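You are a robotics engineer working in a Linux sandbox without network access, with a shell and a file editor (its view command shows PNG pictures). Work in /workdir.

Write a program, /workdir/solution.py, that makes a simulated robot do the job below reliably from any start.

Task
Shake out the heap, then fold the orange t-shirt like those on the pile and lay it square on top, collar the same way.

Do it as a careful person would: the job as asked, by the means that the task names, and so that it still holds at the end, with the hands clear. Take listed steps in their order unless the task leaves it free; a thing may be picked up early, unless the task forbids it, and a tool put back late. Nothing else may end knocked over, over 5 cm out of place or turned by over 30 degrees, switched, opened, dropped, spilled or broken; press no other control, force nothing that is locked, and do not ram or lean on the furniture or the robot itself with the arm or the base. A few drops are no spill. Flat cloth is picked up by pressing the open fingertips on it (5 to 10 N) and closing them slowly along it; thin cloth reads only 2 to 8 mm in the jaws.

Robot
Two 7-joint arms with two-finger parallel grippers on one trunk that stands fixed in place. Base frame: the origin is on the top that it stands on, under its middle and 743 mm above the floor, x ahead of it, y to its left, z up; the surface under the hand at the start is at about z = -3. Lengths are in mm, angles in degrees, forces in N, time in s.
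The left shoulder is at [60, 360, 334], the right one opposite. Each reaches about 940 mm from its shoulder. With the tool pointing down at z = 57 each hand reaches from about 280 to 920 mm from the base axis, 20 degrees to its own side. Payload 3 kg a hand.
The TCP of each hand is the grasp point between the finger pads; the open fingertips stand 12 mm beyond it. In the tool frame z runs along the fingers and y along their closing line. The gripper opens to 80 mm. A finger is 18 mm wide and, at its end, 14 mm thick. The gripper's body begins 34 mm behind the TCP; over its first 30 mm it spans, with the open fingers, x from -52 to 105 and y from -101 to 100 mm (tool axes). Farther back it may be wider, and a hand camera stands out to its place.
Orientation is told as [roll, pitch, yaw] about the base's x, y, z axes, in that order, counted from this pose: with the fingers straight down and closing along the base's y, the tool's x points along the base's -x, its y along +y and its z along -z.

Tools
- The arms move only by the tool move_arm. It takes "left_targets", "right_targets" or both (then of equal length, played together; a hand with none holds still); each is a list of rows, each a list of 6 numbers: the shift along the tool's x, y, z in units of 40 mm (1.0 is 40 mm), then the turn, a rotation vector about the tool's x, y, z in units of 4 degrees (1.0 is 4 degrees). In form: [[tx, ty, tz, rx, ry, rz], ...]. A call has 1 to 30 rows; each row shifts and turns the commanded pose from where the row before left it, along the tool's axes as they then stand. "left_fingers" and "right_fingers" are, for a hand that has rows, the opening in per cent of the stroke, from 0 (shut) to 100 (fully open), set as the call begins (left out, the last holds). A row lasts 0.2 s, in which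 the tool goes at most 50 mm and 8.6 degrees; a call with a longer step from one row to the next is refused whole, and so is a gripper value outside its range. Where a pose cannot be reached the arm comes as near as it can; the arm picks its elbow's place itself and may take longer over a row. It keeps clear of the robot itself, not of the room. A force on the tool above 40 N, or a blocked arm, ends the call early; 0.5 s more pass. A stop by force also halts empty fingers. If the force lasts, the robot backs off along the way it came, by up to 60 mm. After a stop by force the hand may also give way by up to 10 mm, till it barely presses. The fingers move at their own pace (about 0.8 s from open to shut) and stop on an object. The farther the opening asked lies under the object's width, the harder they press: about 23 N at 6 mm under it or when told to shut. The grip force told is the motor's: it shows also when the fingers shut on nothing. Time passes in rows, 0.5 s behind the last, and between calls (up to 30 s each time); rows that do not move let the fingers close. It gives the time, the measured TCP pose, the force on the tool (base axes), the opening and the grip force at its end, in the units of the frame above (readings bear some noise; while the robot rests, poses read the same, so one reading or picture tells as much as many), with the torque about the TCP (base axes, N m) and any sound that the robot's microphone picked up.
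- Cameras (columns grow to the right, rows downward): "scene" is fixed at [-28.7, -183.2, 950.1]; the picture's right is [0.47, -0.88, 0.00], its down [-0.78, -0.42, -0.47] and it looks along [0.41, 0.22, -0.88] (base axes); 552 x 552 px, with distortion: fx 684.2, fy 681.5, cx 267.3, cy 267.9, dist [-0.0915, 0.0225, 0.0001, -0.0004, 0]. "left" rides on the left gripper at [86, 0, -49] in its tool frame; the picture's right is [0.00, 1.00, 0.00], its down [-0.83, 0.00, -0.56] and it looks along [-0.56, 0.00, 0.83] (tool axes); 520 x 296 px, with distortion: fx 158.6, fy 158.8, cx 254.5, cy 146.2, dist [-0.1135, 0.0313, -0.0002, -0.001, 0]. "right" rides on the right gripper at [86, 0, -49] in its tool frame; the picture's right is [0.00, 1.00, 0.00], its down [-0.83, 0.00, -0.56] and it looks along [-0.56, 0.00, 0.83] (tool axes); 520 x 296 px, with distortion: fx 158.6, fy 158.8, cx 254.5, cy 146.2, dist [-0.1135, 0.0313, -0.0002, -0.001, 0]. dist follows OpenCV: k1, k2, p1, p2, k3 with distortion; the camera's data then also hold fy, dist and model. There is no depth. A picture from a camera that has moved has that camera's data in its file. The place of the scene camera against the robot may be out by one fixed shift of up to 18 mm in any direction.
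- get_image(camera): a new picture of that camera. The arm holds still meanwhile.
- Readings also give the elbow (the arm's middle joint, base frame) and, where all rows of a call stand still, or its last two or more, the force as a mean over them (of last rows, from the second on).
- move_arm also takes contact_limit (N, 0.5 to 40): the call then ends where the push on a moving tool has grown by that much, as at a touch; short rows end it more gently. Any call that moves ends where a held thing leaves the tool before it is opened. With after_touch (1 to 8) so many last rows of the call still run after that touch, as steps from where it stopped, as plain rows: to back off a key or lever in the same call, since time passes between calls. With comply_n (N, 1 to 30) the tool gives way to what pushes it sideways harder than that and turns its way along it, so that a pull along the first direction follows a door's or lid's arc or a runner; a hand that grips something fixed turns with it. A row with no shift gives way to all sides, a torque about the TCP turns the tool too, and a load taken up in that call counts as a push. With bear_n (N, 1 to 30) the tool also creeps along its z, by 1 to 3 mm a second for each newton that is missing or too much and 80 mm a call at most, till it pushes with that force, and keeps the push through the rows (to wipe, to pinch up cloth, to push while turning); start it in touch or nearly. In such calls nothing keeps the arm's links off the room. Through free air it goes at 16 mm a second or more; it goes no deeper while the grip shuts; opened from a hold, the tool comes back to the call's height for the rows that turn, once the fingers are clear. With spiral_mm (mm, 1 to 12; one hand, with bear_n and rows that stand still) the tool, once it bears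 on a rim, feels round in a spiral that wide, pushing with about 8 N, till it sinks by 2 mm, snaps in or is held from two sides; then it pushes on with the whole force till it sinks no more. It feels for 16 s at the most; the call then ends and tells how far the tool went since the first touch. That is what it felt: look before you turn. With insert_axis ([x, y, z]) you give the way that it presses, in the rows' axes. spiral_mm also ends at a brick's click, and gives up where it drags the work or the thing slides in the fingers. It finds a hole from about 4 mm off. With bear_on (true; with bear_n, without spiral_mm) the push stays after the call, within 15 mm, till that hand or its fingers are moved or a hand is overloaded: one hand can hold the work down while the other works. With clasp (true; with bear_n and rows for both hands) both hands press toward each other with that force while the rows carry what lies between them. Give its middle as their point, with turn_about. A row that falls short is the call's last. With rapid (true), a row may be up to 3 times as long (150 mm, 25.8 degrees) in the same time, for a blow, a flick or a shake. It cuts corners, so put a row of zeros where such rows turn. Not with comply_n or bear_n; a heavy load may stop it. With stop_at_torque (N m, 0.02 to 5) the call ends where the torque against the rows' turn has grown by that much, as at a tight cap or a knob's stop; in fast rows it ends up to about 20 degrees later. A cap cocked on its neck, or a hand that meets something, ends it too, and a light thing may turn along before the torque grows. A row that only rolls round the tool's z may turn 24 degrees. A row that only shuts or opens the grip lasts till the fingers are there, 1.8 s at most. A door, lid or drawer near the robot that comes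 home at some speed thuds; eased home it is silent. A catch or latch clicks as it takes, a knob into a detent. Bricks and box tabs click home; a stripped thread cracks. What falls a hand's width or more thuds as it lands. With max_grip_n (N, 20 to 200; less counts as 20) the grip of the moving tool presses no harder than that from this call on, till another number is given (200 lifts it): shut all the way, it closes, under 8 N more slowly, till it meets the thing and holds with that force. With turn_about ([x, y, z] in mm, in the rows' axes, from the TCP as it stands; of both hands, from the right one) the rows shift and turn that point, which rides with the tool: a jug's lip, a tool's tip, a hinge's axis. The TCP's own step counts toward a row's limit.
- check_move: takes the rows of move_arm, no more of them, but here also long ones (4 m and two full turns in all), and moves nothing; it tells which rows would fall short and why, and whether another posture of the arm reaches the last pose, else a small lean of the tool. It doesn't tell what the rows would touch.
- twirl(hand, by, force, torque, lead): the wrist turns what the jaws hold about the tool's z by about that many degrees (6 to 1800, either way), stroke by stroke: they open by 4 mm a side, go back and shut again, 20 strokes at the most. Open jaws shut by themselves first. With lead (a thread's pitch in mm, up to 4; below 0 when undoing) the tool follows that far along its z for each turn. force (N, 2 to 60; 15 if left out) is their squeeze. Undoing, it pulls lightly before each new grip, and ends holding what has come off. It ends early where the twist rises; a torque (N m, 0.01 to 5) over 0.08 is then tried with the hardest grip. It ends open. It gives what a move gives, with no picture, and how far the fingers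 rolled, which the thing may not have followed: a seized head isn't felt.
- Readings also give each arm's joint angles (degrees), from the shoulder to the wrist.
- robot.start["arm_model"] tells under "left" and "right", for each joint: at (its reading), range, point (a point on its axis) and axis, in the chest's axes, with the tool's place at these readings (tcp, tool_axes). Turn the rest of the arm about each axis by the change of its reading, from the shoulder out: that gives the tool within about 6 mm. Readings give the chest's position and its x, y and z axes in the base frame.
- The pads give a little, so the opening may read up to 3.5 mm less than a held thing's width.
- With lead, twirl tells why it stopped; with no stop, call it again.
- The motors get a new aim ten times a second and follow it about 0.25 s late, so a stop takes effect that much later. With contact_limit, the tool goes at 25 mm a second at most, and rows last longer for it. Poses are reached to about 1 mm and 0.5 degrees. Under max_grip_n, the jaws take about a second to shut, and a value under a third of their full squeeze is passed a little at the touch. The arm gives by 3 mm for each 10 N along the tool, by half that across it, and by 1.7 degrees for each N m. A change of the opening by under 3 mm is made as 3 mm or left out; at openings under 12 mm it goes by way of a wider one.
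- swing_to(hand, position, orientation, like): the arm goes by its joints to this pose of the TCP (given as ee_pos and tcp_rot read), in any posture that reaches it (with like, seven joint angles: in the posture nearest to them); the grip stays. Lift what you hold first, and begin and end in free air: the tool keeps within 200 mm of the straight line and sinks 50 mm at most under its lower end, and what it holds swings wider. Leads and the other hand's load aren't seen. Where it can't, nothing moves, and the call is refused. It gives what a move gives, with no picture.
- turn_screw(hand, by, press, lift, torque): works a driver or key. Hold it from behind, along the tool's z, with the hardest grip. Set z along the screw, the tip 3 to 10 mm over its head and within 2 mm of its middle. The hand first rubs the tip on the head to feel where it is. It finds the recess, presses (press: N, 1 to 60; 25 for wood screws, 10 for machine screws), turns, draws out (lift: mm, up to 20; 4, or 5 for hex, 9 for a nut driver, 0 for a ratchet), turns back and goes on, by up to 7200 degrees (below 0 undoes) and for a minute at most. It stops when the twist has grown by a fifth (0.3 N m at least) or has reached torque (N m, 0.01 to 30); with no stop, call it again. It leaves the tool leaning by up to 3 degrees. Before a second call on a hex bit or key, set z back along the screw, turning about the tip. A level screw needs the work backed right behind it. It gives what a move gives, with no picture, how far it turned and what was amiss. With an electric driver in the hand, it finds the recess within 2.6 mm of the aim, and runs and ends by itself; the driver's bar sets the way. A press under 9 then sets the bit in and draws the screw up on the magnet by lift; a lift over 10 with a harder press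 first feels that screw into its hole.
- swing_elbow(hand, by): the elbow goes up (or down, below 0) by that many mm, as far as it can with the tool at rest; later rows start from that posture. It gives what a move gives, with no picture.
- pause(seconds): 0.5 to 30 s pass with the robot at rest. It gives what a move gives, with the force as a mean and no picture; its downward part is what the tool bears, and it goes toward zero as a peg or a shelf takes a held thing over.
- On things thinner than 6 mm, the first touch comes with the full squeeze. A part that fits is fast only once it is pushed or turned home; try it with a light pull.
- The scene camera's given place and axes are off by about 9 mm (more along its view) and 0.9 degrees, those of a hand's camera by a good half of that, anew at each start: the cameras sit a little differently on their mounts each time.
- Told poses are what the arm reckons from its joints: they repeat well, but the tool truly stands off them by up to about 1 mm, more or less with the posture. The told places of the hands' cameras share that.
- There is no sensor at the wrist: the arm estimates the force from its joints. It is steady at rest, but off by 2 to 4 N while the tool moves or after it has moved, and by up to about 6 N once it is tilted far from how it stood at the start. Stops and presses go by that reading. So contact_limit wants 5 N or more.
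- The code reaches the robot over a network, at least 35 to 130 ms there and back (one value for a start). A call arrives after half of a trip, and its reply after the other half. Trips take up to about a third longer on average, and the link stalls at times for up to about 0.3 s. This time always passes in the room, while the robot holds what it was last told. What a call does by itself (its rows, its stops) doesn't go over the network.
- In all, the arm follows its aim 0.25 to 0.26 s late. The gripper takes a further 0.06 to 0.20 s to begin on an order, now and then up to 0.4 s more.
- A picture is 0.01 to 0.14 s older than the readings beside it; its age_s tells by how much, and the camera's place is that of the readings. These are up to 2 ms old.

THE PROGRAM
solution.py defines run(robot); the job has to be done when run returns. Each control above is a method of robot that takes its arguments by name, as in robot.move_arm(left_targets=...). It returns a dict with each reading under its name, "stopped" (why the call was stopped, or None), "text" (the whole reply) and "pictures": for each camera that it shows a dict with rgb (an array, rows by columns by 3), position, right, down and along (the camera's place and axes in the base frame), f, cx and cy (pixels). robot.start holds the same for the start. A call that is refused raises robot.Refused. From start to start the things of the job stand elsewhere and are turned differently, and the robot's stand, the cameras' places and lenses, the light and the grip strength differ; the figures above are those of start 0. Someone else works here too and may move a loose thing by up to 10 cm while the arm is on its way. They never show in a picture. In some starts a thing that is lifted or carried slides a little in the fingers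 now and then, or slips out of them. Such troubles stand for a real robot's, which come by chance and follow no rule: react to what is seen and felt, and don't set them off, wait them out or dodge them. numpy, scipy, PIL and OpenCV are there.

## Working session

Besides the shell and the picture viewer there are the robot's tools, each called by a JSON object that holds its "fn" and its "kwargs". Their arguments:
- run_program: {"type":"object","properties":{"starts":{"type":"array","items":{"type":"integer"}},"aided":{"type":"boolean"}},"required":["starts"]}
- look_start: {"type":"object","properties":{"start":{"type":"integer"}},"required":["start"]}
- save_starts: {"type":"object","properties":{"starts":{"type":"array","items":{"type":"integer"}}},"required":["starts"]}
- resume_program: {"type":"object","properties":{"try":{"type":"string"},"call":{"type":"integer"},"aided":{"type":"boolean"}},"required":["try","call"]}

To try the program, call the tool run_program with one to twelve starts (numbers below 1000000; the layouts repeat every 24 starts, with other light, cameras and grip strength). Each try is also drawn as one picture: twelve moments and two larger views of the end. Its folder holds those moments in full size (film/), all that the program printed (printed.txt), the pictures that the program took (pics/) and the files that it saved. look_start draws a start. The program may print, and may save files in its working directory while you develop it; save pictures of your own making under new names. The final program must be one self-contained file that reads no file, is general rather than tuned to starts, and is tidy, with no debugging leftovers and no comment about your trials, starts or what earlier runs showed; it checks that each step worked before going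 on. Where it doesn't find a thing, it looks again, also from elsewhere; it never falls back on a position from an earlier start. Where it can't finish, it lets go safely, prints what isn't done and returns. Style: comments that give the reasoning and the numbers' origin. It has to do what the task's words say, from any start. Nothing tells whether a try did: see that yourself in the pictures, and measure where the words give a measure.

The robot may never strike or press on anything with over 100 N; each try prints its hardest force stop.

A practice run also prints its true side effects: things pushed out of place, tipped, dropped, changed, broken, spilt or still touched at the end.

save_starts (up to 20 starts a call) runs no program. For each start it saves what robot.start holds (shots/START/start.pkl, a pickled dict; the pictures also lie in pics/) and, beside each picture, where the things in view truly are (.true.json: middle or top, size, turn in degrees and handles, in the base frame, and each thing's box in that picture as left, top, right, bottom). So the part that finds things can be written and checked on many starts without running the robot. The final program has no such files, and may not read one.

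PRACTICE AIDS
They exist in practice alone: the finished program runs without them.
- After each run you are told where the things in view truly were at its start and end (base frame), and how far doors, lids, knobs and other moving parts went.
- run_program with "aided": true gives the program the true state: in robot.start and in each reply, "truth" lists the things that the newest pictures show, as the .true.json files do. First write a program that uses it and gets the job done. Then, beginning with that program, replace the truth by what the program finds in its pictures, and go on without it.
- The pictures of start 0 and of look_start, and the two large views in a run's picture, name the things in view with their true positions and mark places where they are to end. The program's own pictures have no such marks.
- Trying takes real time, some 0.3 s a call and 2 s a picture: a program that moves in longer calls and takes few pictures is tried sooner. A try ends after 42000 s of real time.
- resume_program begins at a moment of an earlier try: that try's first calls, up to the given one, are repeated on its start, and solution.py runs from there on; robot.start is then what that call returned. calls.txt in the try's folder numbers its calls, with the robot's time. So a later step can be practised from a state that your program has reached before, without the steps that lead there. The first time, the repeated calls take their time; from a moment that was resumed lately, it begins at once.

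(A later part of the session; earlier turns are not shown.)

View /workdir/view/a.jpg

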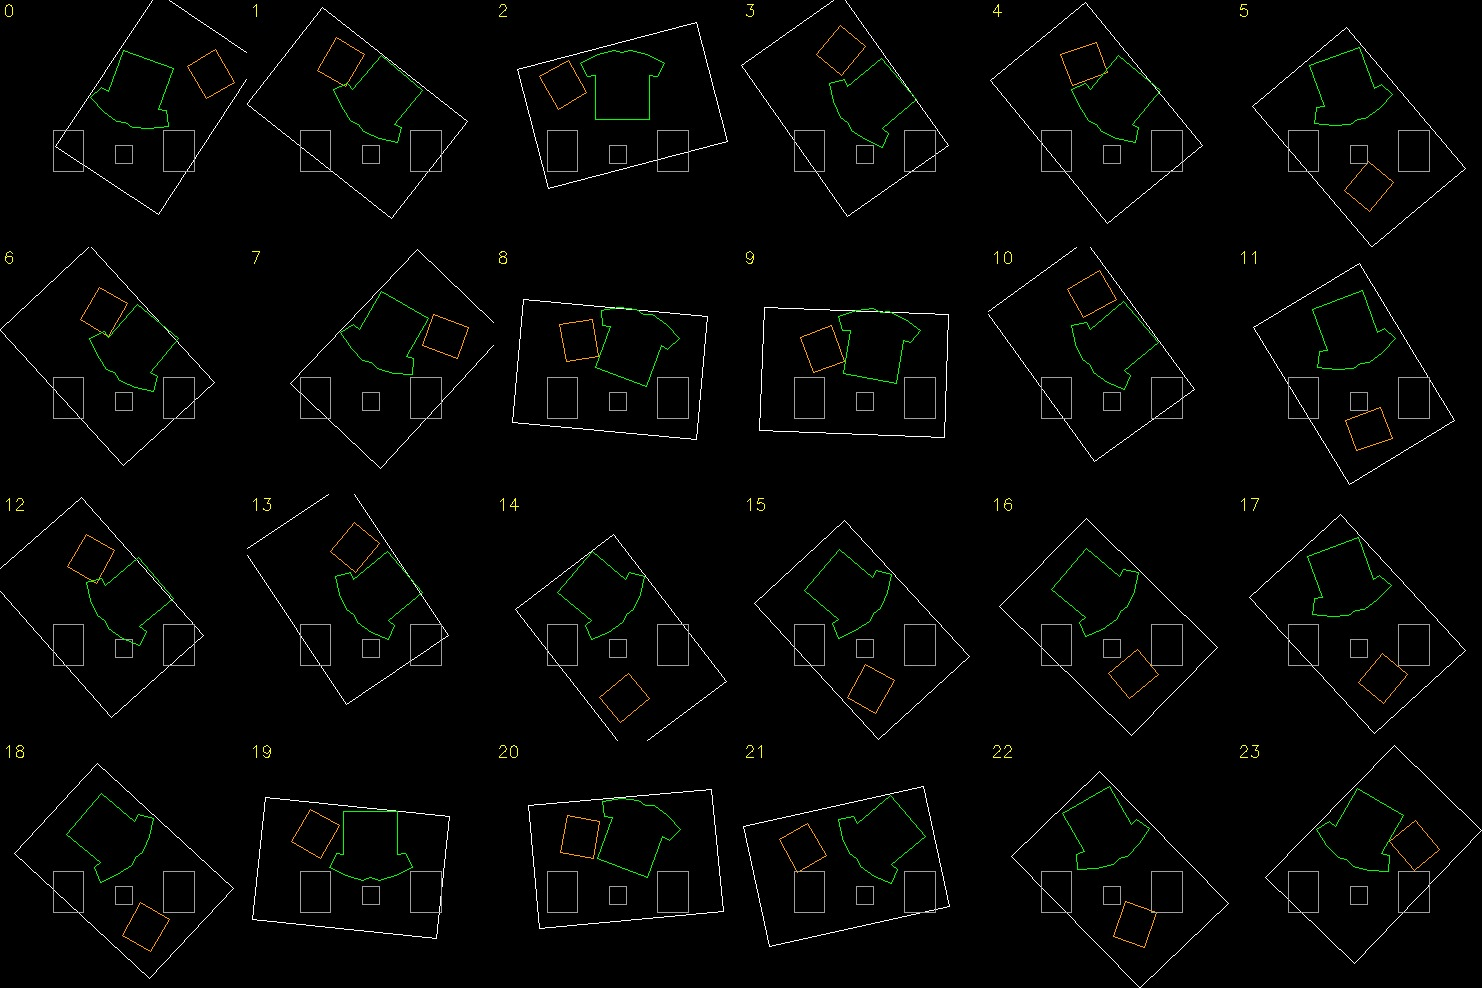

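```bash
cd /workdir
cat >> src/35_shirt.py <<'EOF'
def find_cloth(views, table, table_z, pile):
    """The largest patch of cloth on the table besides the pile; None if there is none."""
    grid = Grid(table.origin, 760, 3)
    maps = np.array([view.orange(grid.xy, table_z + 4) for view in views])
    corners = pile.to_base(box(-0.5, 0.55, -0.55, 0.55) * PILE_SIZE)
    for view, layer in zip(views, maps):
        eye = view.position
        beyond = eye[:2] + (corners - eye[:2]) / (1 - PILE_HEIGHT / (eye[2] - table_z))
        layer[grid.fill(cv2.convexHull(np.float32(np.vstack([corners, beyond])))[:, 0])] = np.nan
    orange = mean_seen(np.minimum(maps, 1.1))
    mask = (orange > 0.52) & (depth_in_box(table.to_local(grid.xy), TABLE_SIZE) > -50)
    mask = ndimage.binary_fill_holes(~opened(~largest_part(opened(mask, 3)), 5))
    return Cloth(grid, mask, orange) if mask.sum() * grid.cell ** 2 > 100 * 100 else None


EOF
cat > src/50_job.py <<'EOF'
# ---------------------------------------------------------------- the job

SURVEY = ((430, 250, 450, 34), (350, 180, 450, 60), (540, 330, 400, 15))      # x, |y|, z, pitch
PRESS = 7                         # on flat cloth, as the task advises
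SHOULDER_GRIP = SHOULDER_SEAM - [14, 20]


class Job:
    def __init__(self, robot):
        self.robot, self.arms = robot, Arms(robot)
        self.table_z = -3.0
        self.cameras = self.table = self.pile = None

    # -------- looking

    def picture(self, hand):
        return self.robot.get_image(camera=hand)["pictures"][hand]

    def survey(self):
        """Look all round for the table and the pile, and give the shirt's rough place."""
        pictures = {hand: [] for hand in HANDS}
        for x, y, z, pitch in SURVEY:
            self.arms.travel({hand: pose((x, y * SIDE[hand]), z, 0, pitch) for hand in HANDS}, STROKE)
            self.arms.stay(HANDS, ROW_TIME)
            for hand in HANDS:
                pictures[hand].append(self.picture(hand))
        self.cameras = {hand: HandCamera(pictures[hand]) for hand in HANDS}
        views = [View(picture, self.cameras[hand]) for hand in HANDS for picture in pictures[hand]]
        self.table = find_table(views)
        grid = Grid(self.table.origin, 760, 6)
        on_table = depth_in_box(self.table.to_local(grid.xy), TABLE_SIZE) > -20
        self.pile, _ = find_pile(views, self.table_z, grid, on_table)
        return find_cloth(views[:2], self.table, self.table_z, self.pile)

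    def look(self, place):
        """See the shirt with both hands side by side above it."""
        for share in np.linspace(1, 0, 11):
            x, y = (400, 0) + share * (np.asarray(place) + (65, 0) - (400, 0))
            goals = {hand: pose((x, y + 140 * SIDE[hand]), 430, 0, 20)[None] for hand in HANDS}
            if margin(goals) > 20:
                break
        self.arms.travel(goals, STROKE)
        self.arms.stay(HANDS, ROW_TIME)
        self.views = [View(self.picture(hand), self.cameras[hand]) for hand in HANDS]
        return find_cloth(self.views, self.table, self.table_z, self.pile)

    # -------- handling cloth

    def pinch(self, ways, opening, thickness):
        """Press the open fingers on the cloth at the ways' first poses and close them."""
        arms, floor = self.arms, self.table_z + FINGERTIP

        def above(height):
            return {hand: raised(way[0], floor + height - way[0, 2]) for hand, way in ways.items()}

        arms.travel({**PARKED, **above(thickness + 70)}, opening)
        arms.follow(above(thickness + 8), GENTLE)
        for _ in range(4):
            arms.stay(ways, 0.6 + thickness / 30, bear_n=PRESS)
            if all(arms.force(hand)[2] > PRESS - 2.5 for hand in ways):
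                break
        arms.stay(ways, 0.6, 0, bear_n=PRESS)
        self.check_grip(ways)

    def check_grip(self, hands):
        for hand in hands:
            if self.arms.opening(hand) < EMPTY_JAWS:
                raise Trouble(f"the {hand} hand holds no cloth")

    def release(self, ways, ahead, opening):
        """Let go, stepping ahead so that the rear finger doesn't push the cloth back, and rise."""
        step = np.append(opening / 2 * ahead, [0, 0, 0, 0])
        self.arms.follow({hand: [way[-1] + step, raised(way[-1] + 1.3 * step, 5), raised(way[-1] + 2 * step, 70)]
                          for hand, way in ways.items()}, (50, 30, CALM), opening)

    def stretch(self, ways, most):
        """Draw the hands apart till the cloth between them is taut; gives the ways so widened."""
        arms = self.arms
        apart = {hand: unit((ways[hand] - ways[OTHER[hand]]) * [1, 1, 0, 0, 0, 0]) for hand in HANDS}
        for gain in range(4, most, 6):
            arms.follow({hand: ways[hand][0] + gain * apart[hand][0] for hand in HANDS})
            tension = -np.mean([arms.force(hand) @ apart[hand][0, :3] for hand in HANDS])
            if tension > 3.3:
                break
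        return {hand: ways[hand] + (gain - 6) * apart[hand] for hand in HANDS}

    def shake_and_lay(self, ways, opening, thickness, slack=0):
        arms = self.arms
        self.pinch(ways, opening, thickness)
        arms.follow({hand: [raised(way[0], 40), *way[1:6]] for hand, way in ways.items()}, (CALM, *[BRISK] * 5))
        self.check_grip(ways)
        ways = {hand: way[5:] for hand, way in ways.items()}
        if len(ways) == 2:
            ways = self.stretch(ways, slack)
        ahead = unit(np.mean([way[-1, :2] - way[0, :2] for way in ways.values()], axis=0))
        flick = np.append(45 * ahead, [-30, 0, 0, 0])
        arms.follow({hand: [way[0] + k * flick for k in (1, 0, 1, 0, 1, 0, 0, 0)] for hand, way in ways.items()}, BRISK)
        self.check_grip(ways)
        arms.follow({hand: [way[1], 0.15 * way[1] + 0.85 * way[2], way[2]] for hand, way in ways.items()},
                    (CALM, 300, GENTLE))
        self.check_grip(ways)
        self.release(ways, ahead, 40)
        return self.look(np.mean([0.4 * way[0, :2] + 0.6 * way[-1, :2] for way in ways.values()], axis=0))

    # -------- shaking out

    def lay(self, cloth, choices, length, places):
        """The ways for the first choice of (points, closing angles) that the hands can lay."""
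        for points, angles in choices:
            ways, score = best_lay(np.array(points), angles, cloth.middle, length, *places, self.table_z)
            if score > -100:
                return ways
        raise Trouble("no way to take the shirt up there")

    def lay_by_tip(self, cloth, tips):
        """Hung from one point, the shirt is drawn into a strip whose far end is a corner."""
        both_ends = hold(np.array([[[-15, 0], [-520, 0]]]), [15], [-90])
        places = places_for(box(-550, 20, -100, 100), [both_ends], self.table, self.pile)
        choices = [([cloth.inside(tip, 16)], angle_of(tip - cloth.middle) + np.array(turns))
                   for tip in [*tips, cloth.middle + 1] for turns in ([90], [45, 135], [0])]
        places = [v[:300] for v in places]
        return self.shake_and_lay(self.lay(cloth, choices, 530, places), 60, 25)

    def lay_by_ends(self, cloth):
        """Drawn taut between two corners, the shirt hangs flat but for one fold."""
        points = np.array([cloth.inside(end, 14) for end in cloth.ends()])
        half = norm(points[0] - points[1]) / 2 + 20
        outline = np.array([[10, half], [-150, half], [-310, 150], [-310, -150], [-150, -half], [10, -half]])
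        shoulders = [hold(np.array([[[-140, 215], [-295, 0]]]), [15], [-36]),
                     hold(np.array([[[-295, 0], [-140, -215]]]), [15], [36])]
        places = [v[:300] for v in places_for(outline, shoulders, self.table, self.pile)]
        plans = [best_lay(pair, [angle_of(pair[0] - pair[1]) - 90], cloth.middle, 310, *places, self.table_z)
                 for pair in (points, points[::-1])]
        ways, score = max(plans, key=lambda plan: plan[1])
        if score < -100:
            raise Trouble("no way to take the shirt up there")
        return self.shake_and_lay(ways, 50, 15, 45)

    def lay_by_shoulders(self, cloth, lie, faces):
        points = np.array([cloth.inside(point, 14) for point in lie.place(both_sides(SHOULDER_GRIP))])
        places, merits = places_for(SHIRT, nominal_folds(), self.table, self.pile)
        places[:, :2] += SHOULDER_GRIP[0] * heading(places[:, 2])
        plans = [best_lay(points[::face], [angle_of(points[0] - points[1]) - 90 * face], cloth.middle,
                          SHOULDER_GRIP[0], places, merits, self.table_z) for face in faces]
        ways, score = max(plans, key=lambda plan: plan[1])
        if score < -100:
            raise Trouble("no way to take the shirt up there")
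        return self.shake_and_lay(ways, 44, 8, 25)


EOF
cat > dev/hook.py <<'EOF'

# ======== dev only
import os, pickle, time, traceback
_T0=time.time(); _LOG=open('log.txt','w',buffering=1); _N=[0]; _TRUTH={}
def log(*a): print(f'[{time.time()-_T0:.0f}s]',*a,file=_LOG)
def startno(): return int(os.getcwd().split('start')[-1].split('_')[0])
np.set_printoptions(precision=1,suppress=True,linewidth=200)
_play=Arms.play
def _play2(self,rows,opening=None,**o):
    try: _play(self,rows,opening,**o)
    finally:
        r=self.reading
        who=[f.name for f in traceback.extract_stack()[-4:-1]]
        log(f"t={r['t']}",'>'.join(who[:2]),len(next(iter(rows.values()))),opening,{k:v for k,v in o.items() if k!='rapid'} or '',r['stopped'] or '',*[f"{h[0]}:{np.round(self.pose(h),1).tolist()} F{r[h+'_contact_force']} w{r[h+'_gripper_width']}" for h in rows])
Arms.play=_play2
def _picture(self,hand):
    r=self.robot.get_image(camera=hand)
    for t in r.get('truth') or []: _TRUTH['shirt' if t['name']=='orange t-shirt' else 'pile' if t['centre'][2]>15 else 'low']=t
    return r['pictures'][hand]
Job.picture=_picture
_look=Job.look
def _look2(self,*a,**k):
    _TRUTH.pop('shirt',None)
    c=_look(self,*a,**k); dump(self); return c
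def dump(self):
    _N[0]+=1
    pickle.dump(dict(views=[(v.picture,vars(v.camera)) for v in self.views],cams={h:vars(c) for h,c in self.cameras.items()},table=(self.table.origin,self.table.angle),pile=(self.pile.origin,self.pile.angle),z=self.table_z,truth=dict(_TRUTH),t=self.arms.reading['t']),open(f'look{_N[0]:02d}.pkl','wb'))
    t=_TRUTH.get('shirt')
    log('LOOK',_N[0],t and (t['own_corners'],t['neck'],t['lies_open'],t['top_z']))
Job.look=_look2
def state():
    t=_TRUTH.get('shirt'); return t and t['lies_open']
EOF
cat > dev/e4.py <<'EOF'
def run(robot):
    job=Job(robot)
    try:
        cloth=job.look(job.survey().middle)
        cloth=job.lay_by_tip(cloth,cloth.tips()[:2])
        for k in range(2):
            e=cloth.ends(); L=norm(e[0]-e[1]); log('strip',L,cloth.area)
            if L>500: break
            cloth=job.lay_by_tip(cloth,cloth.tips()[:2])
        cloth=job.lay_by_ends(cloth)
        for k in range(2):
            lie=fit_lie(cloth); log('LIE',lie.numbers,lie.misfit(cloth),cloth.area,cloth.print_area())
            cloth=job.lay_by_shoulders(cloth,lie,(1,-1))
            if cloth.area>165000: break
    except Exception as e:
        log(traceback.format_exc()); print(repr(e))
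    print(state())
EOF
bash dev/build.sh dev/hook.py dev/e4.py
cat > dev/fake.py <<'EOF'
# kinematic stand-in for the robot, to catch errors offline
import sys,pickle,numpy as np
from scipy.spatial.transform import Rotation as Rot
sys.path.insert(0,'/workdir/dev')
from geo import *
class Fake:
    class Refused(Exception): pass
    def __init__(s,n):
        s.start=pickle.load(open(f'/workdir/shots/{n}/start.pkl','rb')); s.r=dict(s.start); P=survey(n)
        s.pics={'left':[P[i] for i in (0,2,4)],'right':[P[i] for i in (1,3,5)]}; s.k={'left':0,'right':0}
    def get_image(s,camera):
        k=s.k[camera]; s.k[camera]+=1
        return {'pictures':{camera:s.pics[camera][k if k<3 else 0]}}
    def move_arm(s,**a):
        r=s.r=dict(s.r); D=np.diag([-1.,1,-1]); lim=3 if a.get('rapid') else 1
        for h in('left','right'):
            if h+'_targets' not in a: continue
            p=np.array(r[h+'_ee_pos']); R=Rot.from_euler('xyz',r[h+'_tcp_rot'],degrees=True).as_matrix()@D
            for row in np.array(a[h+'_targets'],float):
                if np.linalg.norm(row[:3])*40>50*lim or np.linalg.norm(row[3:])*4>8.6*lim: raise s.Refused(str(row))
                p=p+R@row[:3]*40; R=R@Rot.from_rotvec(row[3:]*4,degrees=True).as_matrix()
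            n=len(a[h+'_targets'])
            if 'bear_n' in a: p[2]=12
            r[h+'_ee_pos']=p.round(1).tolist(); r[h+'_tcp_rot']=Rot.from_matrix(R@D).as_euler('xyz',degrees=True).tolist()
            r[h+'_contact_force']=[0,0,a.get('bear_n',0)]
            if h+'_fingers' in a: r[h+'_gripper_width']=max(4,a[h+'_fingers']*.8)
        r['t']=round(r['t']+n*.2+.6,1)
        return r
if __name__=='__main__':
    import os,time
    for n in sys.argv[1:]:
        os.makedirs(f'/tmp/f_start{n}',exist_ok=True); os.chdir(f'/tmp/f_start{n}')
        g={}; exec(compile(open('/workdir/solution.py').read(),'/workdir/solution.py','exec'),g); t=time.time(); print(n,end=' '); g['run'](Fake(int(n)%24)); print(round(time.time()-t,1))
EOF
python3 dev/fake.py 0 2 5 7 14 12 9; cut -c1-220 /tmp/f_start2/log.txt | head -50
```

```text
0 Trouble('no way to take the shirt up there')
None
1.0
2 Trouble('no way to take the shirt up there')
None
2.1
5 Trouble('no way to take the shirt up there')
None
1.1
7 Trouble('no way to take the shirt up there')
None
1.0
14 Trouble('no way to take the shirt up there')
None
0.9
12 Trouble('no way to take the shirt up there')
None
0.9
9 Trouble('no way to take the shirt up there')
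None
0.9
[0s] t=1.6 survey>travel 5 80   l:[430.0, 250.0, 450.0, -0.0, 34.0, -0.0] F[0, 0, 0] w80.0 r:[430.0, -250.0, 450.0, -0.0, 34.0, -0.0] F[0, 0, 0] w80.0
[0s] t=2.4 run>survey 1 None   l:[430.0, 250.0, 450.0, -0.0, 34.0, -0.0] F[0, 0, 0] w80.0 r:[430.0, -250.0, 450.0, -0.0, 34.0, -0.0] F[0, 0, 0] w80.0
[0s] t=3.4 survey>travel 2 80   l:[350.0, 180.0, 450.0, 0.0, 60.0, -0.0] F[0, 0, 0] w80.0 r:[350.0, -180.0, 450.0, -0.0, 60.0, -0.0] F[0, 0, 0] w80.0
[0s] t=4.2 run>survey 1 None   l:[350.0, 180.0, 450.0, 0.0, 60.0, -0.0] F[0, 0, 0] w80.0 r:[350.0, -180.0, 450.0, -0.0, 60.0, -0.0] F[0, 0, 0] w80.0
[0s] t=5.8 survey>travel 5 80   l:[540.0, 330.0, 400.0, 0.0, 15.0, -0.0] F[0, 0, 0] w80.0 r:[540.0, -330.0, 400.0, 0.0, 15.0, -0.0] F[0, 0, 0] w80.0
[0s] t=6.6 run>survey 1 None   l:[540.0, 330.0, 400.0, 0.0, 15.0, -0.0] F[0, 0, 0] w80.0 r:[540.0, -330.0, 400.0, 0.0, 15.0, -0.0] F[0, 0, 0] w80.0
[0s] t=8.6 look>travel 7 80   l:[481.4, -19.1, 430.0, 0.0, 20.0, -0.0] F[0, 0, 0] w80.0 r:[481.4, -299.1, 430.0, 0.0, 20.0, -0.0] F[0, 0, 0] w80.0
[0s] t=9.4 _look2>look 1 None   l:[481.4, -19.1, 430.0, 0.0, 20.0, -0.0] F[0, 0, 0] w80.0 r:[481.4, -299.1, 430.0, 0.0, 20.0, -0.0] F[0, 0, 0] w80.0
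[0s] LOOK 1 None
[1s] t=12.0 pinch>travel 10 60   l:[400.0, 480.0, 400.0, 0.0, -0.0, -0.0] F[0, 0, 0] w60.0 r:[325.0, -157.0, 104.0, 2.5, -0.0, -0.0] F[0, 0, 0] w60.0
[1s] t=13.2 shake_and_lay>pinch 3 None   r:[325.0, -157.0, 42.0, 2.5, 0.0, -0.0] F[0, 0, 0] w60.0
[1s] t=15.2 shake_and_lay>pinch 7 None {'bear_n': 7}  r:[325.0, -157.0, 12.0, 2.5, 0.0, -0.0] F[0, 0, 7] w60.0
[1s] t=16.4 shake_and_lay>pinch 3 0 {'bear_n': 7}  r:[325.0, -157.0, 12.0, 2.5, 0.0, -0.0] F[0, 0, 7] w4
[1s] t=19.2 lay_by_tip>shake_and_lay 11 None   r:[350.0, 50.0, 592.0, -0.0, 0.0, -0.0] F[0, 0, 0] w4
[1s] t=21.4 lay_by_tip>shake_and_lay 8 None   r:[350.0, 50.0, 592.0, -0.0, 0.0, -0.0] F[0, 0, 0] w4
[1s] t=25.8 lay_by_tip>shake_and_lay 19 None   r:[350.0, -520.0, 25.0, -0.0, 0.0, 20.0] F[0, 0, 0] w4
[1s] t=27.6 shake_and_lay>release 6 40   r:[350.0, -560.0, 95.0, -0.0, 0.0, 20.0] F[0, 0, 0] w40.0
[1s] t=30.6 look>travel 12 80   l:[415.0, -152.0, 430.0, 0.0, 20.0, -0.0] F[0, 0, 0] w80.0 r:[415.0, -432.0, 430.0, -0.0, 20.0, -0.0] F[0, 0, 0] w80.0
[1s] t=31.4 _look2>look 1 None   l:[415.0, -152.0, 430.0, 0.0, 20.0, -0.0] F[0, 0, 0] w80.0 r:[415.0, -432.0, 430.0, -0.0, 20.0, -0.0] F[0, 0, 0] w80.0
[1s] LOOK 2 None
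[1s] strip 225.58008529643294 29466
[1s] t=34.4 pinch>travel 12 60   l:[400.0, 480.0, 400.0, 0.0, -0.0, -0.0] F[0, 0, 0] w60.0 r:[325.0, -157.0, 104.0, 2.5, -0.0, 0.0] F[0, 0, 0] w60.0
[1s] t=35.6 shake_and_lay>pinch 3 None   r:[325.0, -157.0, 42.0, 2.5, -0.0, 0.0] F[0, 0, 0] w60.0
[1s] t=37.6 shake_and_lay>pinch 7 None {'bear_n': 7}  r:[325.0, -157.0, 12.0, 2.5, -0.0, 0.0] F[0, 0, 7] w60.0
[1s] t=38.8 shake_and_lay>pinch 3 0 {'bear_n': 7}  r:[325.0, -157.0, 12.0, 2.5, -0.0, 0.0] F[0, 0, 7] w4
[1s] t=41.6 lay_by_tip>shake_and_lay 11 None   r:[350.0, 50.0, 592.0, -0.0, -0.0, -0.0] F[0, 0, 0] w4
[1s] t=43.8 lay_by_tip>shake_and_lay 8 None   r:[350.0, 50.0, 592.0, 0.0, -0.0, -0.0] F[0, 0, 0] w4
[1s] t=48.2 lay_by_tip>shake_and_lay 19 None   r:[350.0, -520.0, 25.0, 0.0, -0.0, 20.0] F[0, 0, 0] w4
[1s] t=50.0 shake_and_lay>release 6 40   r:[350.0, -560.0, 95.0, 0.0, -0.0, 20.0] F[0, 0, 0] w40.0
[1s] t=53.0 look>travel 12 80   l:[415.0, -152.0, 430.0, 0.0, 20.0, -0.0] F[0, 0, 0] w80.0 r:[415.0, -432.0, 430.0, -0.0, 20.0, -0.0] F[0, 0, 0] w80.0
[1s] t=53.8 _look2>look 1 None   l:[415.0, -152.0, 430.0, 0.0, 20.0, -0.0] F[0, 0, 0] w80.0 r:[415.0, -432.0, 430.0, -0.0, 20.0, -0.0] F[0, 0, 0] w80.0
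[1s] LOOK 3 None
[1s] strip 225.58008529643294 29466
[1s] t=56.8 pinch>travel 12 60   l:[400.0, 480.0, 400.0, 0.0, -0.0, -0.0] F[0, 0, 0] w60.0 r:[325.0, -157.0, 104.0, 2.5, -0.0, 0.0] F[0, 0, 0] w60.0
[1s] t=58.0 shake_and_lay>pinch 3 None   r:[325.0, -157.0, 42.0, 2.5, -0.0, 0.0] F[0, 0, 0] w60.0
[1s] t=60.0 shake_and_lay>pinch 7 None {'bear_n': 7}  r:[325.0, -157.0, 12.0, 2.5, -0.0, 0.0] F[0, 0, 7] w60.0
[1s] t=61.2 shake_and_lay>pinch 3 0 {'bear_n': 7}  r:[325.0, -157.0, 12.0, 2.5, -0.0, 0.0] F[0, 0, 7] w4
[1s] t=64.0 lay_by_tip>shake_and_lay 11 None   r:[350.0, 50.0, 592.0, -0.0, 0.0, 0.0] F[0, 0, 0] w4
[1s] t=66.2 lay_by_tip>shake_and_lay 8 None   r:[350.0, 50.0, 592.0, -0.0, 0.0, 0.0] F[0, 0, 0] w4
[1s] t=70.6 lay_by_tip>shake_and_lay 19 None   r:[350.0, -520.0, 25.0, -0.0, 0.0, 20.0] F[0, 0, 0] w4
[1s] t=72.4 shake_and_lay>release 6 40   r:[350.0, -560.0, 95.0, -0.0, 0.0, 20.0] F[0, 0, 0] w40.0
[1s] t=75.4 look>travel 12 80   l:[415.0, -152.0, 430.0, 0.0, 20.0, -0.0] F[0, 0, 0] w80.0 r:[415.0, -432.0, 430.0, -0.0, 20.0, -0.0] F[0, 0, 0] w80.0
[1s] t=76.2 _look2>look 1 None   l:[415.0, -152.0, 430.0, 0.0, 20.0, -0.0] F[0, 0, 0] w80.0 r:[415.0, -432.0, 430.0, -0.0, 20.0, -0.0] F[0, 0, 0] w80.0
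[1s] LOOK 4 None
[1s] t=84.2 pinch>travel 34 50   l:[511.0, -109.0, 94.0, -164.9, 0.0, 0.0] F[0, 0, 0] w50.0 r:[322.0, -160.0, 94.0, 15.1, -0.0, -0.0] F[0, 0, 0] w50.0
[1s] t=85.4 shake_and_lay>pinch 3 None   r:[322.0, -160.0, 32.0, 15.1, -0.0, -0.0] F[0, 0, 0] w50.0 l:[511.0, -109.0, 32.0, -164.9, 0.0, 0.0] F[0, 0, 0] w50.0
[1s] t=87.2 shake_and_lay>pinch 6 None {'bear_n': 7}  r:[322.0, -160.0, 12.0, 15.1, -0.0, -0.0] F[0, 0, 7] w50.0 l:[511.0, -109.0, 12.0, -164.9, 0.0, 0.0] F[0, 0, 7] w50.0
[1s] t=88.4 shake_and_lay>pinch 3 0 {'bear_n': 7}  r:[322.0, -160.0, 12.0, 15.1, -0.0, -0.0] F[0, 0, 7] w4 l:[511.0, -109.0, 12.0, -164.9, 0.0, 0.0] F[0, 0, 7] w4
[1s] t=90.6 lay_by_ends>shake_and_lay 8 None   r:[595.4, -181.7, 372.0, 70.0, -0.0, -0.0] F[0, 0, 0] w4 l:[662.4, 2.3, 372.0, -110.0, -0.0, 0.0] F[0, 0, 0] w4
[1s] t=91.4 shake_and_lay>stretch 1 None   l:[663.7, 6.0, 372.0, -110.0, -0.0, 0.0] F[0, 0, 0] w4 r:[594.0, -185.4, 372.0, 70.0, -0.0, -0.0] F[0, 0, 0] w4
```

{"fn": "run_program", "kwargs": {"starts": [0,2,5,11,16,17,22,21,12,9], "aided": true}}

```text
start 0: the program ran to its end; ended at 17 s after 17 calls; force stops 0; side effects: none; picture: runs/008_start0/film.png
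truly, at the start (base frame, mm): orange t-shirt middle [198.0, -199.0, 32.0], its own corners (two of the hem, then the upper outer ends) [[259.0, -222.0, -2.0], [189.0, -223.0, -2.0], [131.0, -122.0, 1.0], [205.0, -155.0, -2.0]], the middle of its top edge [208.0, -169.0, 65.0], 17% lying open; folded orange t-shirt middle [526.0, -571.0, 28.0], turned -57.0 degrees; folded orange t-shirt middle [536.0, -570.0, 7.0], turned -59.0 degrees
truly, at the end (base frame, mm): orange t-shirt middle [198.0, -199.0, 32.0], its own corners (two of the hem, then the upper outer ends) [[259.0, -222.0, -2.0], [189.0, -223.0, -2.0], [131.0, -122.0, 1.0], [205.0, -155.0, -2.0]], the middle of its top edge [208.0, -169.0, 65.0], 17% lying open; folded orange t-shirt middle [526.0, -571.0, 28.0], turned -57.0 degrees
Trouble('the left hand fell short of its aim')
0.17

start 2: the program ran to its end; ended at 148 s after 81 calls; force stops 0; side effects: none; picture: runs/008_start2/film.png
truly, at the start (base frame, mm): orange t-shirt middle [412.0, -149.0, 29.0], its own corners (two of the hem, then the upper outer ends) [[361.0, -110.0, -5.0], [427.0, -128.0, -5.0], [454.0, -241.0, -2.0], [393.0, -190.0, -6.0]], the middle of its top edge [394.0, -175.0, 62.0], 17% lying open
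truly, at the end (base frame, mm): orange t-shirt middle [566.0, -35.0, 5.0], its own corners (two of the hem, then the upper outer ends) [[611.0, -142.0, 29.0], [584.0, -271.0, 3.0], [400.0, 58.0, -3.0], [388.0, -16.0, -4.0]], the middle of its top edge [568.0, 186.0, -5.0], 45% lying open
Trouble('no way to take the shirt up there')
0.45

start 5: the program ran to its end; ended at 100 s after 60 calls; force stops 0; side effects: small tee is still touched; picture: runs/008_start5/film.png
truly, at the start (base frame, mm): orange t-shirt middle [223.0, 96.0, 33.0], its own corners (two of the hem, then the upper outer ends) [[202.0, 34.0, -1.0], [198.0, 104.0, -1.0], [296.0, 166.0, 1.0], [267.0, 92.0, -2.0]], the middle of its top edge [253.0, 88.0, 66.0], 17% lying open
truly, at the end (base frame, mm): orange t-shirt middle [365.0, 52.0, 122.0], its own corners (two of the hem, then the upper outer ends) [[428.0, 107.0, -1.0], [621.0, 239.0, 178.0], [364.0, 11.0, 43.0], [160.0, -120.0, 181.0]], the middle of its top edge [220.0, -24.0, 65.0], 17% lying open; folded orange t-shirt middle [-211.0, -65.0, 29.0], turned -128.0 degrees; folded orange t-shirt middle [-202.0, -74.0, 8.0], turned -131.0 degrees
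Trouble('the left hand fell short of its aim')
0.46

start 11: the program ran to its end; ended at 151 s after 82 calls; force stops 0; side effects: small tee is still touched; picture: runs/008_start11/film.png
truly, at the start (base frame, mm): orange t-shirt middle [330.0, 77.0, 29.0], its own corners (two of the hem, then the upper outer ends) [[277.0, 39.0, -5.0], [314.0, 98.0, -5.0], [430.0, 91.0, -2.0], [363.0, 47.0, -6.0]], the middle of its top edge [349.0, 53.0, 62.0], 17% lying open
truly, at the end (base frame, mm): orange t-shirt middle [454.0, -27.0, 1.0], its own corners (two of the hem, then the upper outer ends) [[257.0, -52.0, -5.0], [381.0, -223.0, 17.0], [336.0, 99.0, 4.0], [548.0, 169.0, 7.0]], the middle of its top edge [582.0, 111.0, 8.0], 50% lying open
Trouble('the right hand holds no cloth')
0.53

start 16: the program ran to its end; ended at 107 s after 64 calls; force stops 0; side effects: none; picture: runs/008_start16/film.png
truly, at the start (base frame, mm): orange t-shirt middle [265.0, 100.0, 29.0], its own corners (two of the hem, then the upper outer ends) [[253.0, 36.0, -5.0], [239.0, 104.0, -5.0], [328.0, 179.0, -2.0], [309.0, 101.0, -5.0]], the middle of its top edge [296.0, 96.0, 62.0], 17% lying open
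truly, at the end (base frame, mm): orange t-shirt middle [401.0, 167.0, -1.0], its own corners (two of the hem, then the upper outer ends) [[457.0, 107.0, 4.0], [232.0, -71.0, 5.0], [596.0, 6.0, -1.0], [335.0, 454.0, -1.0]], the middle of its top edge [561.0, 285.0, -4.0], 69% lying open
Trouble('the left hand fell short of its aim')
None

start 17: the program ran to its end; ended at 115 s after 63 calls; force stops 0; side effects: none; picture: runs/008_start17/film.png
truly, at the start (base frame, mm): orange t-shirt middle [299.0, 53.0, 30.0], its own corners (two of the hem, then the upper outer ends) [[261.0, 1.0, -4.0], [277.0, 68.0, -4.0], [389.0, 99.0, -2.0], [340.0, 36.0, -5.0]], the middle of its top edge [325.0, 36.0, 63.0], 17% lying open
truly, at the end (base frame, mm): orange t-shirt middle [381.0, 169.0, 1.0], its own corners (two of the hem, then the upper outer ends) [[535.0, -10.0, -4.0], [202.0, -86.0, -4.0], [471.0, 95.0, -5.0], [531.0, 367.0, 10.0]], the middle of its top edge [399.0, 362.0, -4.0], 57% lying open
Trouble('the left hand fell short of its aim')
None

start 22: the program ran to its end; ended at 77 s after 46 calls; force stops 0; side effects: none; picture: runs/008_start22/film.png
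truly, at the start (base frame, mm): orange t-shirt middle [214.0, 36.0, 31.0], its own corners (two of the hem, then the upper outer ends) [[211.0, -29.0, -3.0], [188.0, 37.0, -3.0], [266.0, 123.0, -1.0], [258.0, 44.0, -4.0]], the middle of its top edge [245.0, 36.0, 64.0], 17% lying open
truly, at the end (base frame, mm): orange t-shirt middle [443.0, -24.0, 2.0], its own corners (two of the hem, then the upper outer ends) [[738.0, 89.0, 4.0], [429.0, 46.0, -3.0], [412.0, -251.0, 0.0], [380.0, 224.0, 2.0]], the middle of its top edge [257.0, -32.0, 0.0], 64% lying open
Trouble('the left hand fell short of its aim')
0.36

start 21: the program ran to its end; ended at 96 s after 59 calls; force stops 1, the hardest at 48 N; side effects: small tee is still touched; picture: runs/008_start21/film.png
truly, at the start (base frame, mm): orange t-shirt middle [191.0, -36.0, 30.0], its own corners (two of the hem, then the upper outer ends) [[160.0, 20.0, -4.0], [214.0, -23.0, -4.0], [194.0, -137.0, -1.0], [158.0, -66.0, -4.0]], the middle of its top edge [165.0, -53.0, 63.0], 17% lying open; folded orange t-shirt middle [301.0, 408.0, 26.0], turned 116.0 degrees; folded orange t-shirt middle [288.0, 404.0, 5.0], turned 113.0 degrees
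truly, at the end (base frame, mm): orange t-shirt middle [437.0, -41.0, -1.0], its own corners (two of the hem, then the upper outer ends) [[646.0, -277.0, 3.0], [363.0, -107.0, 12.0], [469.0, 181.0, 22.0], [288.0, -243.0, 2.0]], the middle of its top edge [272.0, 37.0, -4.0], 63% lying open; folded orange t-shirt middle [301.0, 408.0, 26.0], turned 116.0 degrees; folded orange t-shirt middle [288.0, 404.0, 5.0], turned 113.0 degrees
Trouble('stopped in row 1 (right hand): the force on the tool passed its limit at 48 N (the readings are from after the stop); the commanded pose is now the measured one')
0.64

start 12: the program ran to its end; ended at 41 s after 30 calls; force stops 0; side effects: none; picture: runs/008_start12/film.png
truly, at the start (base frame, mm): orange t-shirt middle [219.0, 35.0, 31.0], its own corners (two of the hem, then the upper outer ends) [[270.0, 76.0, -3.0], [235.0, 15.0, -3.0], [119.0, 17.0, 0.0], [184.0, 63.0, -3.0]], the middle of its top edge [198.0, 58.0, 65.0], 17% lying open; folded orange t-shirt middle [582.0, 227.0, 27.0], turned 56.0 degrees; folded orange t-shirt middle [572.0, 236.0, 6.0], turned 54.0 degrees
truly, at the end (base frame, mm): orange t-shirt middle [284.0, 363.0, 11.0], its own corners (two of the hem, then the upper outer ends) [[267.0, 132.0, 1.0], [343.0, 304.0, -2.0], [371.0, 604.0, -3.0], [164.0, 159.0, 17.0]], the middle of its top edge [350.0, 355.0, 13.0], 33% lying open; folded orange t-shirt middle [582.0, 227.0, 27.0], turned 56.0 degrees
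Trouble('no way to take the shirt up there')
0.33

start 9: the program ran to its end; ended at 114 s after 63 calls; force stops 1, the hardest at 40 N; side effects: small tee is still touched; picture: runs/008_start9/film.png
truly, at the start (base frame, mm): orange t-shirt middle [162.0, -93.0, 30.0], its own corners (two of the hem, then the upper outer ends) [[152.0, -30.0, -4.0], [188.0, -89.0, -4.0], [130.0, -190.0, -2.0], [121.0, -110.0, -5.0]], the middle of its top edge [132.0, -100.0, 63.0], 17% lying open; folded orange t-shirt middle [338.0, 277.0, 26.0], turned 116.0 degrees; folded orange t-shirt middle [326.0, 279.0, 5.0], turned 114.0 degrees
truly, at the end (base frame, mm): orange t-shirt middle [440.0, -224.0, 9.0], its own corners (two of the hem, then the upper outer ends) [[352.0, -325.0, 5.0], [456.0, -429.0, -4.0], [369.0, -128.0, -5.0], [472.0, -36.0, 10.0]], the middle of its top edge [386.0, -66.0, -5.0], 32% lying open; rotor board middle [361.0, -376.0, -169.0], turned 88.0 degrees; folded orange t-shirt middle [338.0, 277.0, 26.0], turned 116.0 degrees; folded orange t-shirt middle [326.0, 279.0, 5.0], turned 114.0 degrees
Trouble('stopped in row 1 (right hand): the force on the tool passed its limit at 40 N (the readings are from after the stop); the commanded pose is now the measured one')
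0.34
```

```bash
cd /workdir && cat > dev/show.py <<'EOF'
# show.py out cols size dir[:looks]... : top-down maps of saved looks with mask, fit and truth
import sys,pickle,glob,os; sys.path.insert(0,'/workdir/dev')
from sol import *
from tile import tile
def loadlook(f):
    d=pickle.load(open(f,'rb')); V=[]
    for p,c in d['views']:
        cam=HandCamera.__new__(HandCamera); cam.__dict__.update(c); V.append(View(p,cam))
    d['V']=V; d['table']=Frame(*d['table']); d['pile']=Frame(*d['pile']); return d
def rgbmap(v,xy,z):
    o=[]
    for k in range(3):
        l=np.float32(v.picture['rgb'][...,k]); l[v.camera.blind]=np.nan; v.layers['t']=l; o.append(v.on_plane('t',xy,z))
    return np.stack(o,-1)
def topdown(d,g,z=None):
    V=sorted(d['V'],key=lambda v:norm(v.position[:2]-g.xy.mean((0,1))))
    im=None
    for v in V:
        m=rgbmap(v,g.xy,d['z']+4 if z is None else z); im=m if im is None else np.where(np.isnan(im),m,im)
    return np.ascontiguousarray(np.nan_to_num(im).astype(np.uint8)[...,::-1])
def draw(f,size=300,fit=True,reach=400):
    d=loadlook(f); c=find_cloth(d['V'],d['table'],d['z'],d['pile'])
    g=Grid(c.middle if c else (400,0),reach,2*reach/size); im=topdown(d,g); txt=''
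    def pl(p,col): cv2.polylines(im,[np.int32(g.index(p)[:,::-1]*16)],True,col,1,cv2.LINE_AA,4)
    if c and fit:
        for p in c.edge[::2]: cv2.circle(im,tuple(np.int32(g.index(p)[::-1].round()).tolist()),0,(0,0,0),-1)
        if c.area>80000:
            lie=fit_lie(c); pl(lie.place(SHIRT_EDGE),(255,255,0)); txt=' m%.0f'%lie.misfit(c)
        txt+=' a%.0f p%.1f'%(c.area/1000,c.print_area()/1000)
    t=d['truth'].get('shirt')
    if t:
        for p,col in zip(t['own_corners']+[t['neck']],[(255,0,0),(255,0,0),(0,255,0),(0,255,0),(255,0,255)]): cv2.circle(im,tuple(np.int32(g.index(p[:2])[::-1].round()).tolist()),2,col,-1)
    return im[::-1,::-1],f.split('start')[-1].replace('/look',':')[:-4]+txt
if __name__=='__main__':
    fs=[]
    for a in sys.argv[4:]:
        dd,_,ks=a.partition(':'); al=sorted(glob.glob(dd+'/look*.pkl'))
        fs+=eval('al[%s]'%ks) if ':' in ks else [al[int(k)-(int(k)>0)] for k in ks.split(',')] if ks else al
    r=[draw(f,int(sys.argv[3]),not os.environ.get('NOFIT'),int(os.environ.get('REACH',400))) for f in fs]
    tile([x[0] for x in r],int(sys.argv[2]),sys.argv[1],[x[1] for x in r])
EOF
python3 dev/show.py view/a.jpg 7 270 runs/008_start{2,5,11,16,17,22,21,12,9}:1: ; for s in 0 5 16 17 22 21 9; do echo == $s; grep -v '^ \|^Trace\|^Troub' runs/008_start$s/log.txt | tail -4 | cut -c1-330; grep -A8 Traceback runs/008_start$s/log.txt | grep -o 'in [a-z_]*$' | tr '\n' ' '; done
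```

```text
== 0
[18s] t=16.6 pinch>travel 13 60   l:[140.4, -144.8, 241.7, -156.6, 4.7, 0.0] F[-0.3, 0.5, 0.3] w60.1 r:[368.4, -449.3, 412.9, -0.1, 4.7, -0.2] F[0.5, -1.4, -1.9] w60.1
[18s] Traceback (most recent call last):
<run_path>.Trouble: the left hand fell short of its aim

in run in lay_by_tip in shake_and_lay == 5
[1193s] t=99.9 lay_by_ends>shake_and_lay 13 None   l:[600.4, 240.1, 177.3, -140.1, 0.1, -9.9] F[-2.1, -1.0, 0.5] w3.6 r:[164.7, -117.4, 184.2, 40.0, 0.2, 9.3] F[0.0, 1.3, 2.0] w4.0
[1193s] Traceback (most recent call last):
<run_path>.Trouble: the left hand fell short of its aim

in run in lay_by_ends in shake_and_lay == 16
[1263s] t=106.6 look>travel 9 80   l:[342.7, 479.8, 140.4, -92.5, 1.4, 18.9] F[-1.7, 0.6, -0.5] w79.9 r:[261.4, -13.3, 165.6, 71.4, 2.2, -17.8] F[-0.7, -1.0, 0.9] w79.9
[1263s] Traceback (most recent call last):
<run_path>.Trouble: the left hand fell short of its aim

in run in lay_by_ends in shake_and_lay == 17
[1363s] t=115.4 look>travel 9 80   l:[398.8, 450.8, 142.2, -101.7, 1.1, 18.4] F[0.1, 1.2, 0.6] w79.7 r:[228.5, -34.8, 166.0, 62.1, 2.2, -17.6] F[-1.2, 0.5, -3.7] w79.4
[1363s] Traceback (most recent call last):
<run_path>.Trouble: the left hand fell short of its aim

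in run in lay_by_ends in shake_and_lay == 22
[967s] t=76.7 shake_and_lay>release 6 40   l:[732.0, 70.3, 27.3, -139.6, -0.1, -20.2] F[1.7, 2.0, -0.2] w39.6 r:[337.6, -267.1, 30.1, 40.1, 0.0, 20.2] F[-1.2, 0.9, 1.3] w40.2
[967s] Traceback (most recent call last):
<run_path>.Trouble: the left hand fell short of its aim

in run in lay_by_ends in shake_and_lay == 21
[1077s] t=96.0 shake_and_lay>pinch 3 0 {'bear_n': 7} stopped in row 1 (right hand): the force on the tool passed its limit at 48 N (the readings are from after the stop); the commanded pose is now the measured one l:[370.6, 148.5, 10.7, -107.7, 0.1, 0.5] F[-0.6, 0.3, 3.0] w30.0 r:[286.5, -114.0, 9.1, 72.3, -0.1, -0.3] F[0.2, -1.
[1077s] Traceback (most recent call last):
<run_path>.Trouble: stopped in row 1 (right hand): the force on the tool passed its limit at 48 N (the readings are from after the stop); the commanded pose is now the measured one

in run in lay_by_shoulders in shake_and_lay == 9
[1209s] t=114.5 shake_and_lay>pinch 3 0 {'bear_n': 7} stopped in row 1 (right hand): the force on the tool passed its limit at 40 N (the readings are from after the stop); the commanded pose is now the measured one r:[437.8, -495.7, 7.8, 98.2, -0.1, -0.1] F[-1.1, 0.2, 0.1] w30.0 l:[375.0, -43.8, 11.0, -82.0, -0.2, 0.4] F[-0.6, -
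[1209s] Traceback (most recent call last):
<run_path>.Trouble: stopped in row 1 (right hand): the force on the tool passed its limit at 40 N (the readings are from after the stop); the commanded pose is now the measured one

in run in lay_by_ends in shake_and_lay 
```

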